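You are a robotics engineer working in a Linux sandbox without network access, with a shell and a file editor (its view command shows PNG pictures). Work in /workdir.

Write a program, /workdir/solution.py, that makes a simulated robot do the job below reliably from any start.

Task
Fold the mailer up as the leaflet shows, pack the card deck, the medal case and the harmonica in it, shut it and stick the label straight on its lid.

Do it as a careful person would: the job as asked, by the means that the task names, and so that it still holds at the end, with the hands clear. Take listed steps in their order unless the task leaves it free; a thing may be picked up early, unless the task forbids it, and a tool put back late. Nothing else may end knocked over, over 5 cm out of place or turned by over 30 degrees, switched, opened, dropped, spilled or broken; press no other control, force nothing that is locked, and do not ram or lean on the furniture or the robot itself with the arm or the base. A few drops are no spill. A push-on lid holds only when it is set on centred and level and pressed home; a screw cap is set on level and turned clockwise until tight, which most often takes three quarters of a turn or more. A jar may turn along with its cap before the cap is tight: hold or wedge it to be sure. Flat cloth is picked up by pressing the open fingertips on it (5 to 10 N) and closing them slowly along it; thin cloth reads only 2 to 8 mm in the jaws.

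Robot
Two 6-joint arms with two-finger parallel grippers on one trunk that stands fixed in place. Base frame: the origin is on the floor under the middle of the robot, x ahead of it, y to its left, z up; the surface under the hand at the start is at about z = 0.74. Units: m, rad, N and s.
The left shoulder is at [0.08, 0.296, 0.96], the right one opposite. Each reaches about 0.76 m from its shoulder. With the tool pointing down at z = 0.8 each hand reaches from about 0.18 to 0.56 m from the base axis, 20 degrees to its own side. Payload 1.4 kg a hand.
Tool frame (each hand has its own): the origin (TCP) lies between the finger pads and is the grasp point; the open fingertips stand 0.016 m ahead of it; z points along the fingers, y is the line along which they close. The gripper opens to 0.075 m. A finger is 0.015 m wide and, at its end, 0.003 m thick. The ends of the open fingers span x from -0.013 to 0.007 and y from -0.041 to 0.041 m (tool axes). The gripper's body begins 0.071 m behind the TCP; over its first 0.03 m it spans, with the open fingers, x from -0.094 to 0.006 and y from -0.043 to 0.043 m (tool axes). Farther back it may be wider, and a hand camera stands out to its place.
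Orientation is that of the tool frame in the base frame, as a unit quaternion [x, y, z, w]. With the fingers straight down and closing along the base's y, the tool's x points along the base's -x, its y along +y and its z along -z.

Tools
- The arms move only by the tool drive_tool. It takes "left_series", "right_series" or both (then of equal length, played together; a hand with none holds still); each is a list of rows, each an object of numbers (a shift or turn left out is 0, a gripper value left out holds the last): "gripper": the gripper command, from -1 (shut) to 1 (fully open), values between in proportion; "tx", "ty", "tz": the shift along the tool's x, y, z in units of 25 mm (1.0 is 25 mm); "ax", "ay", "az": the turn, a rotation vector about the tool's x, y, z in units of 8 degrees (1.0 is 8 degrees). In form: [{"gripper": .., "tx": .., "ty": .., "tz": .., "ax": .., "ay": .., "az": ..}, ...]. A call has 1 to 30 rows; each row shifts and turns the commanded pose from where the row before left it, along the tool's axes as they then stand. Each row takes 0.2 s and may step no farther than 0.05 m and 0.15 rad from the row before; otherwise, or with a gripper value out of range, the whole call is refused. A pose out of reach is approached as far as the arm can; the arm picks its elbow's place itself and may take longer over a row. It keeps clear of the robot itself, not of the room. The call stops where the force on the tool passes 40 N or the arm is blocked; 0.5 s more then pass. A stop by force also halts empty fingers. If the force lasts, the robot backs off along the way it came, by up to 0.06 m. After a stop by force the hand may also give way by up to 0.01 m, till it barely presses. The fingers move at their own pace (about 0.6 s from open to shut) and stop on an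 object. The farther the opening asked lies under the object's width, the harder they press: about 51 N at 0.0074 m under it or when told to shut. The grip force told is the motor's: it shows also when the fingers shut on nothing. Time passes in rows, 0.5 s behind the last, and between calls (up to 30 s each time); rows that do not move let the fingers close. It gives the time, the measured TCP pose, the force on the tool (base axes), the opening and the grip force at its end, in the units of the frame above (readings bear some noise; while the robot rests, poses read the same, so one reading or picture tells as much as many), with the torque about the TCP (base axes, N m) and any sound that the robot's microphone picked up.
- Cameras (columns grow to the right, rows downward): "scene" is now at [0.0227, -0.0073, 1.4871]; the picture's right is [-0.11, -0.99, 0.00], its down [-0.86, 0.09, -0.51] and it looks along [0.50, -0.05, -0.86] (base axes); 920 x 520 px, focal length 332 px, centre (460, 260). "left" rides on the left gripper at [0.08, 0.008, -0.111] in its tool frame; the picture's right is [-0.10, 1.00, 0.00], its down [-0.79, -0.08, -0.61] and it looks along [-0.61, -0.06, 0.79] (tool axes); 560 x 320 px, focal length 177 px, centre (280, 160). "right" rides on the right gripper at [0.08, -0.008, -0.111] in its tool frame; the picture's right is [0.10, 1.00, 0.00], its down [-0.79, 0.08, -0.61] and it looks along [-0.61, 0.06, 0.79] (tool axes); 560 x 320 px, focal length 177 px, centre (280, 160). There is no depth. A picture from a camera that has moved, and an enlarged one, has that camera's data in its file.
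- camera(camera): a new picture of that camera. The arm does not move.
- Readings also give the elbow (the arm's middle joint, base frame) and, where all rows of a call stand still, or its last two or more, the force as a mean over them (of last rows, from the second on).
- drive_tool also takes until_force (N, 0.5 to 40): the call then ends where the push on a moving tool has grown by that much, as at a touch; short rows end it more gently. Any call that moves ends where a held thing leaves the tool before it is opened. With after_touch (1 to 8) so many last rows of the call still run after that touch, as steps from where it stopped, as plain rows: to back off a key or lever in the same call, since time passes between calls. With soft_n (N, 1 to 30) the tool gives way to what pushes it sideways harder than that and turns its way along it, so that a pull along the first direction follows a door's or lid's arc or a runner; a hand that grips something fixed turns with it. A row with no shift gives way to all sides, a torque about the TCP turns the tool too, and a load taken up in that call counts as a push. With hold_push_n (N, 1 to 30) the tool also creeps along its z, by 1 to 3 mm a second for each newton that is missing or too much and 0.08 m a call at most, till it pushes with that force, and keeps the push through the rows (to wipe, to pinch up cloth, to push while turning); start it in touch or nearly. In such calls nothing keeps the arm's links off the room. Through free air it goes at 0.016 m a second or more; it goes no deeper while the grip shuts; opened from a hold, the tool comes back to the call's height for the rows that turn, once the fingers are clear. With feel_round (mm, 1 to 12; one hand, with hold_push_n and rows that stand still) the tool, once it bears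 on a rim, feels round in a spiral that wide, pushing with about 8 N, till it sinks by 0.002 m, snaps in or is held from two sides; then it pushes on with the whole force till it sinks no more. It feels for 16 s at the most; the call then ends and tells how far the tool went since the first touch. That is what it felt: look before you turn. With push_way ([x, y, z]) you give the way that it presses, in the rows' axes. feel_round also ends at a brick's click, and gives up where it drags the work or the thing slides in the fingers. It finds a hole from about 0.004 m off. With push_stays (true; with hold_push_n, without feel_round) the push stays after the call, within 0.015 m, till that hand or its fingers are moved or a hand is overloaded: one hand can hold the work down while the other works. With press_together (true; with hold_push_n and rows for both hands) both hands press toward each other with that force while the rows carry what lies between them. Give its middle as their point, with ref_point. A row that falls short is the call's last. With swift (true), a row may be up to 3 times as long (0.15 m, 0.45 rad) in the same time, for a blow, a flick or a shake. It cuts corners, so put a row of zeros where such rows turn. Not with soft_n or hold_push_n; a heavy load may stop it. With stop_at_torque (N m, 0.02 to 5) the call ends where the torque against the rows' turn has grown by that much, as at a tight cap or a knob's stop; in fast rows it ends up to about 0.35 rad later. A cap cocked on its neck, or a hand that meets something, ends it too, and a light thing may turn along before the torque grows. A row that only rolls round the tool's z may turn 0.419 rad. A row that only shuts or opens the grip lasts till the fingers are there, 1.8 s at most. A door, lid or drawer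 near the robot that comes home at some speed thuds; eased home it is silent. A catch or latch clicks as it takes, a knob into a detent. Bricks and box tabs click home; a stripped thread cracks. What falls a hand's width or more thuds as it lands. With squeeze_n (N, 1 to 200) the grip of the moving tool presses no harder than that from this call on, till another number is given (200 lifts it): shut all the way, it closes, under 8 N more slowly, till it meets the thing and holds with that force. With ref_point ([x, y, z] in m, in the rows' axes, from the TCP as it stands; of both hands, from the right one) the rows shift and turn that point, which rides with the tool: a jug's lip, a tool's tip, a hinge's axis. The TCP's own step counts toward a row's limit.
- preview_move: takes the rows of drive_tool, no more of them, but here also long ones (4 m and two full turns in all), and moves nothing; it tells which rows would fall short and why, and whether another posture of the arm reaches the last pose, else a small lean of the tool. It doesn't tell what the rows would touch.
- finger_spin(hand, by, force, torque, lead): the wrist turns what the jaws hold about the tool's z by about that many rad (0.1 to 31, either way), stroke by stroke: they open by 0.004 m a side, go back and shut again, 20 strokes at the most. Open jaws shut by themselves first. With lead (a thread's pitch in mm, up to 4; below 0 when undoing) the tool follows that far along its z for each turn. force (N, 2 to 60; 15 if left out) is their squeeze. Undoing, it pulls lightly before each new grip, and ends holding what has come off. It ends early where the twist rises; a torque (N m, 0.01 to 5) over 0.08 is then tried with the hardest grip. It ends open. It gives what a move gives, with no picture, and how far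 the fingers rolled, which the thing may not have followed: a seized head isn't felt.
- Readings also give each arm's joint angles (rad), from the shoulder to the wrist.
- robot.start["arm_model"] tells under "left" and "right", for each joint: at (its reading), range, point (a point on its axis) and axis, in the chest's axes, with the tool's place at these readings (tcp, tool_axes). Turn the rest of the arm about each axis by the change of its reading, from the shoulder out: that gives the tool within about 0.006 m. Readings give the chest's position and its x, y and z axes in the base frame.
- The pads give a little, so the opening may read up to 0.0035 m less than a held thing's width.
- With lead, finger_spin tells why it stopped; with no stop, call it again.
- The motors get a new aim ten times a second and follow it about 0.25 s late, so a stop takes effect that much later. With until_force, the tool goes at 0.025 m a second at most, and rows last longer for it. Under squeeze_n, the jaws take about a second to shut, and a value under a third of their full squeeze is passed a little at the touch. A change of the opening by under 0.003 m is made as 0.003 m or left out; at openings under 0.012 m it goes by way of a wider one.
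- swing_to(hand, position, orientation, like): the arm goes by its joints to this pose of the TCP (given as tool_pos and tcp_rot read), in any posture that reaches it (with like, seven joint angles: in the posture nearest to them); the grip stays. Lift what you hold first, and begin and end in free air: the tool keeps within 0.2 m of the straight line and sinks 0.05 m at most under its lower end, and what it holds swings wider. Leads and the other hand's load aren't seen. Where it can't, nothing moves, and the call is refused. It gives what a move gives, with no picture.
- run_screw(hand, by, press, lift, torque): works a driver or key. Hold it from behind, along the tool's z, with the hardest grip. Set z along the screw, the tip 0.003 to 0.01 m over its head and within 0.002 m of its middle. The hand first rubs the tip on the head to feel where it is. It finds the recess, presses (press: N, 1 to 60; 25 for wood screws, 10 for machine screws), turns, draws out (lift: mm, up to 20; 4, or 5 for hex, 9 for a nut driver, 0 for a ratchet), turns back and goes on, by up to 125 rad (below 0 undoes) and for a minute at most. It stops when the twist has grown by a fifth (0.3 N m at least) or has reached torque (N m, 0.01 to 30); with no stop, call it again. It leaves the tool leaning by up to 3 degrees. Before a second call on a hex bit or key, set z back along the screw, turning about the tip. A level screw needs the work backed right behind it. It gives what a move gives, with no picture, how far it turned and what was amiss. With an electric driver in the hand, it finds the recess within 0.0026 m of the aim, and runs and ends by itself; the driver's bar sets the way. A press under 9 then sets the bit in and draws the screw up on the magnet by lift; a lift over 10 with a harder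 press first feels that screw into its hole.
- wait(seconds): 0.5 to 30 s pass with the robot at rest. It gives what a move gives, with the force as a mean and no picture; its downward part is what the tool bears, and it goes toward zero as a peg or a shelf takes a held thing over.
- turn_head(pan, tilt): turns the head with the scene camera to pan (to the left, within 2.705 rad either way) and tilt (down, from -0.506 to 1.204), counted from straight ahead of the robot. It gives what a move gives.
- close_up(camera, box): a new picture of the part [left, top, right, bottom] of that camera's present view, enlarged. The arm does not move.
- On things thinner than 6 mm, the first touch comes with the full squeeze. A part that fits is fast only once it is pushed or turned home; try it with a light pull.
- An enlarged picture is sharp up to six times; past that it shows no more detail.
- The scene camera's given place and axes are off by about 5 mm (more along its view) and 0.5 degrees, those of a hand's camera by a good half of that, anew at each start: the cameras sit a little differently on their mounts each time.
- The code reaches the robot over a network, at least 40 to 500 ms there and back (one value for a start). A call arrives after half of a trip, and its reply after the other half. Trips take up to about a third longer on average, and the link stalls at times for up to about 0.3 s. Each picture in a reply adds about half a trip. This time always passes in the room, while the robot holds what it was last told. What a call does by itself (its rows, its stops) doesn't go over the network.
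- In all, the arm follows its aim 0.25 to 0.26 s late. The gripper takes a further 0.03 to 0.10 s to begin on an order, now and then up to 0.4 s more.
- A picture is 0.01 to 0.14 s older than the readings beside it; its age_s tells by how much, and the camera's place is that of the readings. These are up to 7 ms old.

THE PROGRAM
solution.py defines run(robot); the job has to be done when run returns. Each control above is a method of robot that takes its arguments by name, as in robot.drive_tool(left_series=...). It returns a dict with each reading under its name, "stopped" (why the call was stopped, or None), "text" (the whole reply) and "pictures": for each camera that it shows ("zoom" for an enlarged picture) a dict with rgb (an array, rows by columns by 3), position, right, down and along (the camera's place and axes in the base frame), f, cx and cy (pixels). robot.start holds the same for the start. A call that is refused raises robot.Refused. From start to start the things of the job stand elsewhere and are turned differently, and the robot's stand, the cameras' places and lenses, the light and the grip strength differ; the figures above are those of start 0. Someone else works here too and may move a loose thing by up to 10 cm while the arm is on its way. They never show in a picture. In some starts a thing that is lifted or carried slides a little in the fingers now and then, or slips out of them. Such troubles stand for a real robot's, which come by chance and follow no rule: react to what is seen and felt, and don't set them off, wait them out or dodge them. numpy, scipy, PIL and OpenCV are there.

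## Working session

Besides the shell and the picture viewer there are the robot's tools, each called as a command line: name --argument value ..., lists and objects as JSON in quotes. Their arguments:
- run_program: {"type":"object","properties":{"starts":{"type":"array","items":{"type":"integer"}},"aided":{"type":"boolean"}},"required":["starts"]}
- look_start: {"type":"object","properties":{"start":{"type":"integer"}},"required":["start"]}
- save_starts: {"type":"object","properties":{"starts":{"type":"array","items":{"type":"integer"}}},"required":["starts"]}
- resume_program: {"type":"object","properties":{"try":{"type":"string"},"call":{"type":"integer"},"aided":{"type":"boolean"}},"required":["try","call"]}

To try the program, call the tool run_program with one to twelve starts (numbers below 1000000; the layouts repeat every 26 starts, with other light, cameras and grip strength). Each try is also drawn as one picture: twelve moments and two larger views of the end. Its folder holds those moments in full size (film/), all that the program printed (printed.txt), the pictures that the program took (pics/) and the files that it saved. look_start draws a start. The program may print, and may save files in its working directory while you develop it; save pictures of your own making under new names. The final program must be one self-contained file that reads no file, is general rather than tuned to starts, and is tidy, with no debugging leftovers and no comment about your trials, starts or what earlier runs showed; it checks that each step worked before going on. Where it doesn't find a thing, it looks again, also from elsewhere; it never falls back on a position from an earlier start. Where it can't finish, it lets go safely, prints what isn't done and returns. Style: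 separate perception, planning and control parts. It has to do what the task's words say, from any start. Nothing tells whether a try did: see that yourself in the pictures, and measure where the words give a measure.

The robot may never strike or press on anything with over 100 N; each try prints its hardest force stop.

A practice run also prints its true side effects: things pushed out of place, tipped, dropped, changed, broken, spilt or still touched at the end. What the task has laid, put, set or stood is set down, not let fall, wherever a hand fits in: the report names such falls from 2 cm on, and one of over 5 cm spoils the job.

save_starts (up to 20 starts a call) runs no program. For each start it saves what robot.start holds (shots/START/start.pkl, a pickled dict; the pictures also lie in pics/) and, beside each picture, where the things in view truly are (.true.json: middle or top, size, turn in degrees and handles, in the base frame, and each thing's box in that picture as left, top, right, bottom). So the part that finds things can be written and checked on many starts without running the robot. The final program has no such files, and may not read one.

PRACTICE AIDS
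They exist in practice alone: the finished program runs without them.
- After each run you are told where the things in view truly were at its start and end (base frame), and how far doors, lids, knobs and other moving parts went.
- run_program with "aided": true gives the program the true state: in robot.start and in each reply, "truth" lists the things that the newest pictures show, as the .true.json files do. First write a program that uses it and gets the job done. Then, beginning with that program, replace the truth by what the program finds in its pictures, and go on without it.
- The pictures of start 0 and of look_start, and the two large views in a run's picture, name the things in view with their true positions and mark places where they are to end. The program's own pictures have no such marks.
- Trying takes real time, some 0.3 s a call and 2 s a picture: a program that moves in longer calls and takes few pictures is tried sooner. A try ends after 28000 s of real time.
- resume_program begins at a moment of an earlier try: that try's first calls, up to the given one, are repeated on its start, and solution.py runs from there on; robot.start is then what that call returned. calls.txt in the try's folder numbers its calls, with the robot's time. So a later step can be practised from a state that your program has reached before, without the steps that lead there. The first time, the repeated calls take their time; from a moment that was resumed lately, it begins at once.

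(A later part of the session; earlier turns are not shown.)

resume_program --try "runs/065_start12" --call 112 --aided true

```text
start 12: the program ran to its end; ended at 570 s after 100 calls; force stops 0; side effects: keepsake box right inner is still touched; picture: runs/070_start12/film.png
truly, at the start (base frame, m): mailer middle [0.41, 0.033, 0.741], turned -87.0 degrees; card deck middle [0.47, 0.441, 0.748], turned -139.0 degrees; mailer inside top [0.414, 0.033, 0.743], turned -87.0 degrees; medal case middle [0.597, 0.334, 0.748], turned -174.0 degrees; harmonica middle [0.296, -0.266, 0.748], turned -151.0 degrees; label middle [0.524, -0.319, 0.815], turned -88.0 degrees; mailer left front ear middle [0.31, 0.15, 0.741], turned to -0.0 degrees (shut 90.0, open 0.0); mailer left wall top middle [0.402, 0.208, 0.741], turned to 0.0 degrees (shut 90.0, open 0.0); mailer left inner wall middle [0.4, 0.247, 0.741], turned to 0.0 degrees (shut 90.0, open 0.0); mailer left outer wall middle [0.403, 0.168, 0.741], turned to -0.0 degrees (shut 90.0, open 0.0); mailer right front ear middle [0.321, -0.093, 0.741], turned to -0.0 degrees (shut 90.0, open 0.0); mailer front wall middle [0.315, 0.029, 0.741], turned to -0.0 degrees (shut 90.0, open 0.0); mailer left back ear middle [0.498, 0.159, 0.741], turned to 0.0 degrees (shut 90.0, open 0.0); mailer right outer wall middle [0.416, -0.102, 0.741], turned to -0.0 degrees (shut 90.0, open 0.0); mailer right wall top middle [0.418, -0.142, 0.741], turned to 0.0 degrees (shut 90.0, open 0.0); mailer back wall middle [0.505, 0.037, 0.741], turned to -0.0 degrees (shut 90.0, open 0.0)
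truly, at the end (base frame, m): mailer middle [0.424, 0.005, 0.742], turned -39.0 degrees; card deck middle [0.47, 0.441, 0.748], turned -139.0 degrees; mailer inside top [0.427, 0.008, 0.743], turned -39.0 degrees; medal case middle [0.597, 0.334, 0.748], turned -174.0 degrees; harmonica middle [0.293, -0.297, 0.748], turned 180.0 degrees; label middle [0.524, -0.319, 0.815], turned -88.0 degrees; mailer right inner wall middle [0.591, -0.128, 0.741], turned to 0.4 degrees (shut 90.0, open 0.0); mailer right wall top middle [0.561, -0.104, 0.741], turned to -0.4 degrees (shut 90.0, open 0.0); mailer right front ear middle [0.479, -0.12, 0.776], turned to 1.4 degrees (shut 90.0, open 0.0); mailer right outer wall middle [0.53, -0.079, 0.742], turned to -0.0 degrees (shut 90.0, open 0.0); mailer left lid wing middle [0.448, 0.218, 0.786], turned to 1.1 degrees (shut 90.0, open 0.0); mailer right back ear middle [0.576, 0.001, 0.754], turned to 0.0 degrees (shut 90.0, open 0.0); mailer tuck flap middle [0.591, 0.214, 0.814], turned to -0.4 degrees (shut 90.0, open 0.0); mailer lid middle [0.537, 0.147, 0.786], turned to -2.1 degrees (shut 90.0, open 0.0); label feeder middle [0.562, -0.318, 0.777], turned -88.0 degrees; mailer left back ear middle [0.387, 0.153, 0.754], turned to 0.0 degrees (shut 90.0, open 0.0)
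truly, parts that move: mailer left front ear turns from 90 (shut) to 0 (open) degrees: -0 at the start, -5.6 to -0 on the way, -1.1 at the end; mailer left wall top turns from 90 (shut) to 0 (open) degrees: 0 at the start, 0 to 0 on the way, -0 at the end; mailer left inner wall turns from 90 (shut) to 0 (open) degrees: 0 at the start, 0 to 0 on the way, -0 at the end; mailer left outer wall turns from 90 (shut) to 0 (open) degrees: -0 at the start, -0 to 0.5 on the way, 0 at the end; mailer right front ear turns from 90 (shut) to 0 (open) degrees: -0 at the start, -5.6 to 1.5 on the way, 1.4 at the end; mailer front wall turns from 90 (shut) to 0 (open) degrees: -0 at the start, -0 to 137.7 on the way, 81.7 at the end; mailer left back ear turns from 90 (shut) to 0 (open) degrees: 0 at the start, 0 to 0 on the way, 0 at the end; mailer right outer wall turns from 90 (shut) to 0 (open) degrees: -0 at the start, -0 to 0.5 on the way, -0 at the end
```

```bash
cd /workdir; cat $(ls -d runs/* | tail -1)/log.txt | cut -c1-200
```

```text
== 5 fold the long walls
  plan_hold  right F18
   116 press r at(-17 -1 -1) miss(-3 1 3) F(-0 -0 -17) w0
   117 free_wing r at(-17 0 -1) miss(-3 -0 3) F(-1 3 -18) w0
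   120 flick_up l at(-107 241 -4) miss(-0 1 2) F(0 -0 -4) w50
   121 flick_up l at(-102 228 -2) miss(-2 6 -1) F(2 -6 -1) w51
   122 flick_up l at(-102 190 106) miss(0 -2 3) F(2 -6 -3) w51
   123 flick_up l at(-116 238 112) miss(2 -1 -1) F(0 -0 -0) w50
  LOOK 125 0.415 0.005 -51.4 e+8,-3,-0.4 w0.13 BW=6(6) LID=-2
   126 release r at(-5 -8 34) miss(-0 2 3) F(0 -0 2) w0
  plan_hold  right F16
   130 press r at(-0 -102 1) miss(0 4 1) F(0 0 -17) w0
   133 go_under l at(-105 227 1) miss(1 1 0) F(1 0 -1) w40
   135 go_under l at(-103 42 251) miss(-1 -2 -1) F(-1 -1 1) w41
   136 back_off l at(-104 202 169) miss(0 0 1) F(-1 -0 1) w40
   138 release r at(-6 -89 61) miss(1 -1 -1) F(0 -0 0) w0
  LOOK 140 0.414 0.004 -51.3 e+7,-4,-0.3 w0.08 FW=27(13) BW=1(7)
  plan_hold  right F18
   144 press r at(-18 -4 -0) miss(-2 4 2) F(-0 1 -19) w0
   145 free_wing r at(-20 -3 -0) miss(-0 3 2) F(-0 3 -19) w0
   148 flick_up l at(-107 242 -4) miss(-0 0 2) F(0 -0 -4) w50
   149 flick_up l at(-101 228 -3) miss(-3 6 -1) F(2 -6 -1) w51
   150 flick_up l at(-100 184 104) miss(-2 4 5) F(2 -6 -0) w51
   151 flick_up l at(-117 238 111) miss(3 -1 0) F(-0 -0 2) w50
  LOOK 153 0.415 0.004 -51.3 e+9,-4,-0.3 w0.17 FW=27(13) BW=6(7) LID=-1(-2)
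   154 release r at(-19 -18 37) miss(-0 -0 1) F(0 -0 0) w0
  plan_hold  right F18
   158 press r at(21 -29 0) miss(-1 4 1) F(-0 0 -18) w0
   161 go_under l at(-104 226 1) miss(0 0 1) F(0 0 -0) w40
   162 go_under l at(-105 80 154) miss(1 2 -0) F(-1 -1 1) w41
   163 back_off l at(-104 223 109) miss(-0 1 -0) F(-1 0 1) w40
   164 release r at(22 -44 38) miss(-0 1 0) F(0 -0 1) w0
  LOOK 166 0.414 0.004 -51.2 e+8,-4,-0.2 w0.29 FW=23(13) BW=31(30)
  plan_hold  left F17
   171 press l at(-3 31 -1) miss(3 -1 2) F(1 -0 -18) w0
   174 go_under r at(40 -122 8) miss(0 2 2) F(0 1 -0) w0
   175 go_under r at(39 -9 38) miss(1 -5 -0) F(-0 4 -6) w0
   177 back_off r at(39 -118 79) miss(1 -1 -1) F(-0 -1 1) w0
  LOOK 179 0.420 0.008 -49.0 e+8,-3,+0.0 w0.22 FW=81(82)
   180 release l at(-17 45 32) miss(1 -1 2) F(0 0 1) w0
  plan_hold  right F17
   185 press r at(211 -4 -2) miss(-1 4 4) F(-0 0 -16) w0
   188 go_under l at(-108 226 70) miss(4 -18 -3) F(2 -3 -3) w0
   190 go_under l at(-60 -10 23) miss(10 23 15) F(-0 -0 -1) w0
   192 back_off l at(-103 138 178) miss(-1 -1 2) F(-0 0 1) w0
  LOOK 194 0.423 0.006 -46.4 e-2,+0,-7.4 w0.29 BW=33 LID=-2(-0)?3
   197 go_under l at(-105 216 75) miss(1 -12 -2) F(1 -2 -2) w0
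   199 go_under l at(-60 -9 23) miss(10 23 15) F(-0 -0 -1) w0
   201 back_off l at(-103 141 176) miss(0 1 1) F(-1 0 2) w0
  LOOK 203 0.424 0.006 -44.8 e-1,-0,-5.8 w0.26 BW=26 LID=-8(-1)?3
   206 go_under l at(-105 226 48) miss(1 -9 -2) F(1 -2 -1) w0
   208 go_under l at(-60 -11 22) miss(10 23 15) F(-0 0 -0) w0
   210 back_off l at(-103 171 163) miss(2 0 0) F(-0 0 1) w0
  LOOK 212 0.426 0.006 -43.0 e+2,+1,-4.0 w0.24 BW=28?2 LID=-9(-2)?3
FAILED 212 Traceback (most recent call last):
  File "solution.py", line 2415, in go
  File "solution.py", line 2174, in fold_long_walls
  File "solution.py", line 2165, in fold_wall_over
<run_path>.Setback: the back wall does not stay up
```

```bash
cd /workdir; ls; wc -l src/*.py dev/h2.py
```

```text
dev
exp
old
pics
runs
shots
solution.py
src
start0
    82 src/a_geo.py
   160 src/b_arm.py
   179 src/c_mailer.py
    91 src/d1_view.py
   147 src/d2_track.py
   145 src/d3_things.py
    78 src/d4_calib.py
    36 src/d5_eyes.py
   264 src/e1_room.py
   206 src/e2_strokes.py
   223 src/e5_layout.py
   162 src/f_control.py
    76 src/g1_bench.py
    92 src/g2_survey.py
   117 src/g3_items.py
   219 src/g4_walls.py
    14 src/h_run.py
   126 dev/h2.py
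  2417 total
```

```bash
cd /workdir; cat src/a_geo.py src/b_arm.py src/c_mailer.py
```

```text
import numpy as np
import cv2
from scipy.ndimage import map_coordinates
from scipy.optimize import least_squares
from scipy.spatial.transform import Rotation

# ======================================================================
# Geometry
# ======================================================================

EX, EY, EZ = np.eye(3)
SIDES = ("left", "right")
TABLE_Z = 0.74


def unit(v):
    v = np.asarray(v, float)
    return v / np.maximum(np.linalg.norm(v, axis=-1, keepdims=True), 1e-12)


def dot(a, b):
    return np.sum(a * b, axis=-1)


def rotation(vector):
    """Rotation matrix of a rotation vector (rad); also for a stack of them."""
    return Rotation.from_rotvec(vector).as_matrix()


def rotation_vector(matrix):
    return Rotation.from_matrix(matrix).as_rotvec()


def turned(axis, degrees):
    """Matrix of a turn about a unit axis; also for a stack of angles."""
    x, y, z = axis
    cross = np.array([[0, -z, y], [z, 0, -x], [-y, x, 0]], float)
    angle = np.radians(degrees)[..., None, None]
    return np.eye(3) + np.sin(angle) * cross + (1 - np.cos(angle)) * cross @ cross


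def frame(axes=np.eye(3), origin=(0, 0, 0)):
    """Homogeneous transform; axes and origin may be stacks."""
    axes, origin = np.asarray(axes, float), np.asarray(origin, float)
    result = np.zeros(np.broadcast_shapes(axes.shape[:-2], origin.shape[:-1]) + (4, 4))
    result[..., :3, :3] = axes
    result[..., :3, 3] = origin
    result[..., 3, 3] = 1
    return result


def inverse(T):
    axes = np.swapaxes(T[..., :3, :3], -1, -2)
    return frame(axes, -(axes @ T[..., :3, 3:])[..., 0])


def place(T, points):
    """Points given in the frame T, in the frame that T is given in."""
    points = np.asarray(points, float)
    if points.ndim == 1:
        return T[..., :3, :3] @ points + T[..., :3, 3]
    return points @ np.swapaxes(T[..., :3, :3], -1, -2) + T[..., None, :3, 3]


def level(x, y, yaw, z=TABLE_Z):
    """The frame of a thing that lies level; also for stacks."""
    return frame(turned(EZ, yaw), np.stack(np.broadcast_arrays(x, y, z), -1))


def yaw_of(T):
    return np.degrees(np.arctan2(T[..., 1, 0], T[..., 0, 0]))


def ramp(rows, step):
    """Rows filled in between the given ones, about `step` apart in their first column."""
    rows = np.array(rows, float)
    firsts = np.linspace(rows[0, 0], rows[-1, 0], int((rows[-1, 0] - rows[0, 0]) / step) + 2)
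    return np.transpose([np.interp(firsts, rows[:, 0], column) for column in rows.T])


def wrap(degrees, period=360):
    return (degrees + period / 2) % period - period / 2


# ======================================================================
# Model of an arm
# ======================================================================

UPPER_ARM, FOREARM, FOREARM_OFFSET, WRIST_LINK = 0.264, 0.245, 0.060, 0.074
SHOULDER_OFFSET = 0.020
TCP_FROM_WRIST = np.array([0.044, 0.0, 0.1664])
USED_JOINTS = [0, 1, 3, 4, 5, 6]
LINK_MASSES = (1.47, 0.98, 0.47, 0.40, 0.60)
JOINT_STIFFNESS = np.array([80.0, 80.0, 80.0, 10.0, 10.0, 10.0])
JOINT_LAG = np.array([0.0025, 0.005, 0.003, 0.002, 0.004, 0.0035])
TIP = np.array([0.001, 0.0, 0.016])
WIDE_OPEN = 0.075

# Spread of an arm's errors: joint zeros, tilt and shift of its foot, shift and turn of its camera, sag.
ERROR_SPREAD = np.repeat([0.04, 0.04, 0.014, 0.009, 0.003, 0.005, 0.003, 0.003], 3)


def capsule_spheres(capsules):
    """Rows (link, x, y, z, radius) that fill capsules given as (link, end, end, radius)."""
    rows = []
    for link, a, b, radius in capsules:
        count = int(np.ceil(np.linalg.norm(np.subtract(a, b)) / max(radius, 0.008))) + 1
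        rows += [(link, *centre, radius) for centre in np.linspace(a, b, count)]
    return np.array(rows)


BODY_SPHERES = capsule_spheres(
    [(5, (x, -0.029, -0.086), (x, 0.029, -0.086), 0.018) for x in (-0.078, -0.055, -0.033, -0.010)]
    + [(5, (-0.01, 0, -0.115), (0.07, 0, -0.118), 0.010), (5, (0.087, 0, -0.12), (0.087, 0, -0.12), 0.021),
       (4, (0, 0, 0), (0, 0, 0.06), 0.034), (3, (-0.04, 0, 0.074), (-0.066, 0, 0.074), 0.039),
       (3, (-0.04, 0, 0.03), (-0.05, 0, 0.06), 0.027), (3, (0, -0.02, 0), (0, 0.02, 0), 0.034),
       (2, (-0.055, 0, 0.02), (-0.06, 0, 0.22), 0.037), (2, (0, -0.02, 0), (0, 0.02, 0), 0.042),
       (1, (0, 0, 0.12), (0, 0, 0.24), 0.04)])

# A finger is a wedge: by height z, the far end of its slanted edge and its half thickness.
FINGER_SPHERES = capsule_spheres(
    [(5, (0.006 - r, r, z), (far + r, r, z), r) for z, far, r in (
        (0.0145, -0.005, 0.0015), (0.008, -0.012, 0.0025), (0.0, -0.020, 0.0037), (-0.01, -0.030, 0.0052),
        (-0.021, -0.041, 0.0068), (-0.034, -0.054, 0.0087), (-0.047, -0.073, 0.0105), (-0.06, -0.094, 0.0125))])
NO_LOAD = np.zeros((0, 5))


class Arm:
    """Kinematics of one arm. Joint angles and poses may be stacks."""

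    def __init__(self, start, side):
        self.side = side
        model = start["arm_model"][side]
        self.limits = np.array(model["range"])[USED_JOINTS]
        points = np.array(model["point"]) + start["chest position"]
        self.base = np.array([points[0][0], points[0][1], points[1][2]])
        self.errors = np.zeros(len(ERROR_SPREAD))
        self.load = NO_LOAD

    def links(self, q):
        """Frames of the turret, upper arm, forearm, wrist link, wrist and tool."""
        q = np.asarray(q, float)
        zero = np.zeros_like(q[..., 0])
        out = np.stack([np.cos(q[..., 0]), -np.sin(q[..., 0]), zero], -1)
        across = np.stack([np.sin(q[..., 0]), np.cos(q[..., 0]), zero], -1)

        def pitched(angle):
            c, s = np.cos(angle)[..., None], np.sin(angle)[..., None]
            return out * c - EZ * s, out * s + EZ * c

        def axes(x, y, z):
            return np.stack([x, y, z], -1)

        x2, z2 = pitched(q[..., 1])
        x3, z3 = pitched(q[..., 1] + q[..., 2])
        x4, z4 = pitched(q[..., 1] + q[..., 2] + q[..., 3])
        shoulder = self.base + SHOULDER_OFFSET * out
        elbow = shoulder + UPPER_ARM * z2
        knuckle = elbow + FOREARM * z3 - FOREARM_OFFSET * x3
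        wrist = knuckle + WRIST_LINK * z4
        c5, s5, c6, s6 = (f(q[..., j, None]) for j in (4, 5) for f in (np.cos, np.sin))
        z5, y5 = z4 * s5 - across * c5, across * s5 + z4 * c5
        tool = axes(x4 * c6 - y5 * s6, x4 * s6 + y5 * c6, z5)
        all_axes = [axes(out, across, EZ + 0 * out), axes(x2, across, z2), axes(x3, across, z3),
                    axes(x4, across, z4), axes(x4, y5, z5), tool]
        origins = [self.base + 0 * out, shoulder, elbow, knuckle, wrist, wrist + tool @ TCP_FROM_WRIST]
        return frame(np.stack(all_axes, -3), np.stack(origins, -2))

    def tool(self, q):
        return self.links(q)[..., 5, :, :]

    def solve(self, T):
        """Joint angles for tool poses, and how far inside its limits the arm then is (rad)."""
        x, z = T[..., :3, 0], T[..., :3, 2]
        wrist = T[..., :3, 3] - T[..., :3, :3] @ TCP_FROM_WRIST - self.base
        q1 = -np.arctan2(wrist[..., 1], wrist[..., 0])
        out = np.stack([np.cos(q1), -np.sin(q1), 0 * q1], -1)
        across = np.stack([np.sin(q1), np.cos(q1), 0 * q1], -1)
        pitch = np.arctan2(dot(z, out), z[..., 2]) % (2 * np.pi)
        q5 = np.arccos(np.clip(-dot(z, across), -1, 1))
        x4 = out * np.cos(pitch)[..., None] - EZ * np.sin(pitch)[..., None]
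        q6 = np.arctan2(-dot(x, np.cross(z, x4)), dot(x, x4))
        r = dot(wrist, out) - SHOULDER_OFFSET - WRIST_LINK * np.sin(pitch)
        h = wrist[..., 2] - WRIST_LINK * np.cos(pitch)
        lower = np.hypot(FOREARM, FOREARM_OFFSET)
        cosine = (r * r + h * h - UPPER_ARM ** 2 - lower ** 2) / (2 * UPPER_ARM * lower)
        bend = np.arccos(np.clip(cosine, -1, 1))
        q2 = np.arctan2(r, h) - np.arctan2(lower * np.sin(bend), UPPER_ARM + lower * np.cos(bend))
        q3 = bend + np.arctan2(FOREARM_OFFSET, FOREARM)
        q = np.stack([q1, q2, q3, pitch - q2 - q3, q5, q6], -1)
        slack = np.minimum(q - self.limits[:, 0], self.limits[:, 1] - q).min(-1)
        return q, np.minimum(slack, (0.985 - cosine) * 2)

    def jacobian(self, q, point=(0, 0, 0)):
        """Rates of a tool point's place and of the tool's turn, by joint."""
        L = self.links(q)
        axes = np.stack([-L[..., 0, :3, 2], L[..., 1, :3, 1], L[..., 2, :3, 1], L[..., 3, :3, 1],
                         -L[..., 4, :3, 0], -L[..., 5, :3, 2]], -2)
        arms = place(L[..., 5, :, :], point)[..., None, :] - L[..., :3, 3][..., [0, 1, 2, 3, 4, 4], :]
        return np.swapaxes(np.concatenate([np.cross(axes, arms), axes], -1), -1, -2)

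    def weight_torques(self, q):
        """Torque of the arm's own weight on each joint (N m)."""
        L = self.links(q)
        origins = L[..., :3, 3]
        centres = [(origins[..., 1, :] + origins[..., 2, :]) / 2, (origins[..., 2, :] + origins[..., 3, :]) / 2,
                   (origins[..., 3, :] + origins[..., 4, :]) / 2, origins[..., 4, :],
                   place(L[..., 5, :, :], [-0.04, 0, -0.1])]
        axes = [L[..., 1, :3, 1], L[..., 2, :3, 1], L[..., 3, :3, 1], -L[..., 4, :3, 0], -L[..., 5, :3, 2]]
        torques = np.zeros(np.shape(q))
        for j, pivot in enumerate((1, 2, 3, 4, 4)):
            for mass, centre in zip(LINK_MASSES[j:], centres[j:]):
                lever = centre - origins[..., pivot, :]
                torques[..., j + 1] += 9.81 * mass * dot(np.cross(lever, -EZ), axes[j])
        return torques

    def mount(self, errors):
        """How the arm's foot truly stands, against where it is said to stand."""
        tilt = rotation(errors[6:9])
        return frame(tilt, self.base + errors[9:12] - tilt @ self.base)

    def true_links(self, q, errors=None):
        errors = self.errors if errors is None else errors
        bent = q + errors[:6] + errors[18:24] * self.weight_torques(q)
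        return self.mount(errors) @ self.links(bent)

    def true_tool(self, q, errors=None):
        return self.true_links(q, errors)[..., 5, :, :]

    def reach(self, T):
        """Motor angles that truly bring the tool to T, and the slack to the limits."""
        bent, stretch = self.solve(inverse(self.mount(self.errors)) @ T)
        q = bent - self.errors[:6] - self.errors[18:24] * self.weight_torques(bent)
        stretch = np.minimum(stretch, self.solve(self.tool(q))[1])
        return q, stretch

    def spheres(self, q, opening):
        """Centres and radii of spheres that cover the arm; the fingers' come first."""
        fingers = np.concatenate([(FINGER_SPHERES + [0, 0, opening / 2, 0, 0]) * [1, 1, s, 1, 1] for s in (1, -1)])
        table = np.concatenate([fingers, BODY_SPHERES, self.load])
        L = self.true_links(q)[..., table[:, 0].astype(int), :, :]
        return (L[..., :3, :3] @ table[:, 1:4, None])[..., 0] + L[..., :3, 3], table[:, 4]


# ======================================================================
# Model of the mailer and of the room
# ======================================================================

CARD = 0.003
SIGN = {"left": -1, "right": 1}
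OTHER = {"left": "right", "right": "left"}


class Panel:
    """A convex piece of the blank, in the flat blank's axes: x right, y toward the lid, z up."""

    def __init__(self, corners, parent=None, hinge=(0, 0), outward=(1, 0)):
        corners = np.array(corners, float)
        if cv2.contourArea(corners.astype(np.float32), oriented=True) < 0:
            corners = corners[::-1]
        self.corners = np.c_[corners, np.zeros(len(corners))]
        self.normals = unit(np.cross(np.roll(self.corners, -1, 0) - self.corners, EZ))
        self.parent = parent
        self.hinge = np.array([*hinge, 0.0])
        self.outward = np.array([*outward, 0.0])
        self.axis = np.cross(self.outward, EZ)

    def outside(self, points):
        """How far points lie outside the outline, seen along the panel's normal."""
        return (points @ self.normals.T - dot(self.corners, self.normals)).max(-1)


def blank_panels():
    def both_ways(half):
        return half + [(-x, y) for x, y in half[::-1]]

    panels = {
        "base": Panel(both_ways([(0.0983, -0.059), (0.0983, 0.059)])),
        "front wall": Panel(both_ways([(0.095, -0.1315), (0.095, -0.059)]), "base", (0, -0.059), (0, -1)),
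        "back wall": Panel(both_ways([(0.095, 0.059), (0.095, 0.132)]), "base", (0, 0.059), (0, 1)),
        "lid": Panel(both_ways([(0.0868, 0.132), (0.0868, 0.2469)]), "back wall", (0, 0.132), (0, 1)),
        "tuck flap": Panel(both_ways([(0.0822, 0.2469), (0.0822, 0.2935), (0.0763, 0.3076), (0.0622, 0.3135)]),
                           "lid", (0, 0.2469), (0, 1))}
    ear = [(0.095, 0.0625), (0.146, 0.0625), (0.149, 0.0655), (0.149, 0.115), (0.123, 0.128), (0.095, 0.130)]
    wing = [(0.0868, 0.1335), (0.105, 0.137), (0.120, 0.146), (0.136, 0.163), (0.150, 0.183), (0.150, 0.2175),
            (0.0868, 0.240)]

    def strip(near, far, near_half, far_half):
        return [(near, -near_half), (far, -far_half), (far, far_half), (near, near_half)]

    for side, s in SIGN.items():
        for name, corners, parent, hinge in (
                ("front ear", [(x, -y) for x, y in ear], "front wall", 0.095),
                ("back ear", ear, "back wall", 0.095),
                ("lid wing", wing, "lid", 0.0868),
                ("outer wall", strip(0.0983, 0.1713, 0.0605, 0.0605), "base", 0.0983),
                ("wall top", strip(0.1713, 0.1782, 0.0565, 0.0565), side + " outer wall", 0.1713),
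                ("inner wall", strip(0.1782, 0.2487, 0.0565, 0.054), side + " wall top", 0.1782)):
            panels[f"{side} {name}"] = Panel([(s * x, y) for x, y in corners], parent, (s * hinge, 0), (s, 0))
    return panels


PANELS = blank_panels()
CREASES = [name for name in PANELS if name != "base"]


def off_blank(points):
    """How far points lie outside the flat blank."""
    return np.min([panel.outside(points) for panel in PANELS.values()], axis=0)


class Rim:
    """Points along the rims of all panels, with their panel's number and the ways along and out of the rim."""

    def __init__(self, step):
        rows = []
        for number, panel in enumerate(PANELS.values()):
            for a, b, out in zip(panel.corners, np.roll(panel.corners, -1, 0), panel.normals):
                count = max(1, round(np.linalg.norm(b - a) / step))
                rows += [(number, a + (b - a) * (k + 0.5) / count, unit(b - a), out) for k in range(count)]
        self.panel, self.points, self.along, self.out = (np.array(column) for column in zip(*rows))
        x, y = np.abs(self.points[:, 0]), self.points[:, 1]
        self.plain = ~((x < 0.014) & (y < -0.13) | (x > 0.248) & (np.abs(np.abs(y) - 0.0315) < 0.014))
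        self.cut = off_blank(self.points + 0.0007 * self.out) > 0
        self.open = self.plain & (off_blank(self.points + 0.009 * self.out) > 0.007)


RIM = Rim(0.008)
OUTLINE = RIM.points[RIM.cut]


def spots_on(names, step, inset=0.0):
    """A grid of points on some panels of the flat blank."""
    grid = np.stack(np.meshgrid(np.arange(-0.27, 0.27, step), np.arange(-0.12, 0.32, step), 0.0), -1).reshape(-1, 3)
    return grid[np.min([PANELS[name].outside(grid) for name in names], axis=0) < -inset]


class Mailer:
    """Where the mailer lies and how far each crease is folded (degrees); the numbers may be stacks."""

    def __init__(self, x, y, yaw, angles=None):
        self.x, self.y, self.yaw = x, y, yaw
        self.angles = dict(angles or dict.fromkeys(CREASES, 0.0))
        self.pose = level(x, y, yaw, TABLE_Z + CARD / 2)

    @staticmethod
    def of(numbers):
        x, y, yaw, *angles = np.moveaxis(numbers, -1, 0)
        return Mailer(x, y, yaw, zip(CREASES, angles))

    def numbers(self):
        return np.array([self.x, self.y, self.yaw, *(self.angles[name] for name in CREASES)], float)

    def folded(self, angles):
        return Mailer(self.x, self.y, self.yaw, {**self.angles, **angles})

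    def moved(self, x, y, yaw):
        return Mailer(x, y, yaw, self.angles)

    def on_front_wall(self, angle):
        """The mailer rocked up by an angle about the crease of its front wall, which stays on the table."""
        rocked = self.folded({"front wall": angle})
        rocked.pose = rocked.pose @ inverse(rocked.frames()["front wall"]) @ rocked.pose
        return rocked

    def frames(self):
        """For each panel, the transform from the flat blank's axes to the room."""
        frames = {"base": self.pose}
        for name in CREASES:
            panel = PANELS[name]
            fold = turned(panel.axis, self.angles[name])
            frames[name] = frames[panel.parent] @ frame(fold, panel.hinge - fold @ panel.hinge)
        return frames

    def lying(self):
        """The panels that lie flat on the table."""
        return [name for name, T in self.frames().items() if T[2, 2] > 0.998 and T[2, 3] < TABLE_Z + 0.02]

    def point(self, x, y, z):
        return place(self.pose, [x, y, z])

    def way(self, x, y, z):
        return self.pose[:3, :3] @ unit([x, y, z])

    def distance(self, points, skip=()):
        """Distance of points from the card."""
        nearest = np.full(points.shape[:-1], np.inf)
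        for name, T in self.frames().items():
            if name not in skip:
                local = (points - T[:3, 3]) @ T[:3, :3]
                across = np.abs(local[..., 2]) - CARD / 2
                along = PANELS[name].outside(local)
                gap = np.hypot(np.maximum(across, 0), np.maximum(along, 0)) + np.minimum(np.maximum(across, along), 0)
                nearest = np.minimum(nearest, gap)
        return nearest


class Block:
    """An upright box: an item, the feeder, the leaflet's stand, the robot's platform."""

    def __init__(self, centre, yaw, size):
        self.centre, self.yaw, self.size = np.array(centre, float), yaw, np.array(size, float)
        self.pose = frame(turned(EZ, yaw), self.centre)

    def distance(self, points):
        beyond = np.abs((points - self.centre) @ self.pose[:3, :3]) - self.size / 2
        return np.linalg.norm(np.maximum(beyond, 0), axis=-1) + np.minimum(beyond.max(-1), 0)

    def corners(self):
        return place(self.pose, np.array([(x, y, z) for x in (-1, 1) for y in (-1, 1) for z in (-1, 1)]) * self.size / 2)


def feeder_under(label):
    return Block(place(label, [0, 0.038, -0.0375]), yaw_of(label), (0.12, 0.118, 0.075))


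ITEMS = {"card deck": (0.088, 0.056, 0.017), "medal case": (0.08, 0.05, 0.017), "harmonica": (0.102, 0.027, 0.017)}
LABEL = (0.07, 0.09)
LABEL_Z = TABLE_Z + 0.075
PLATFORM = Block((-0.05, 0, 0.885), 0, (0.41, 0.84, 0.045))
TRUNK = Block((-0.03, 0, 1.1), 0, (0.18, 0.14, 0.9))
```

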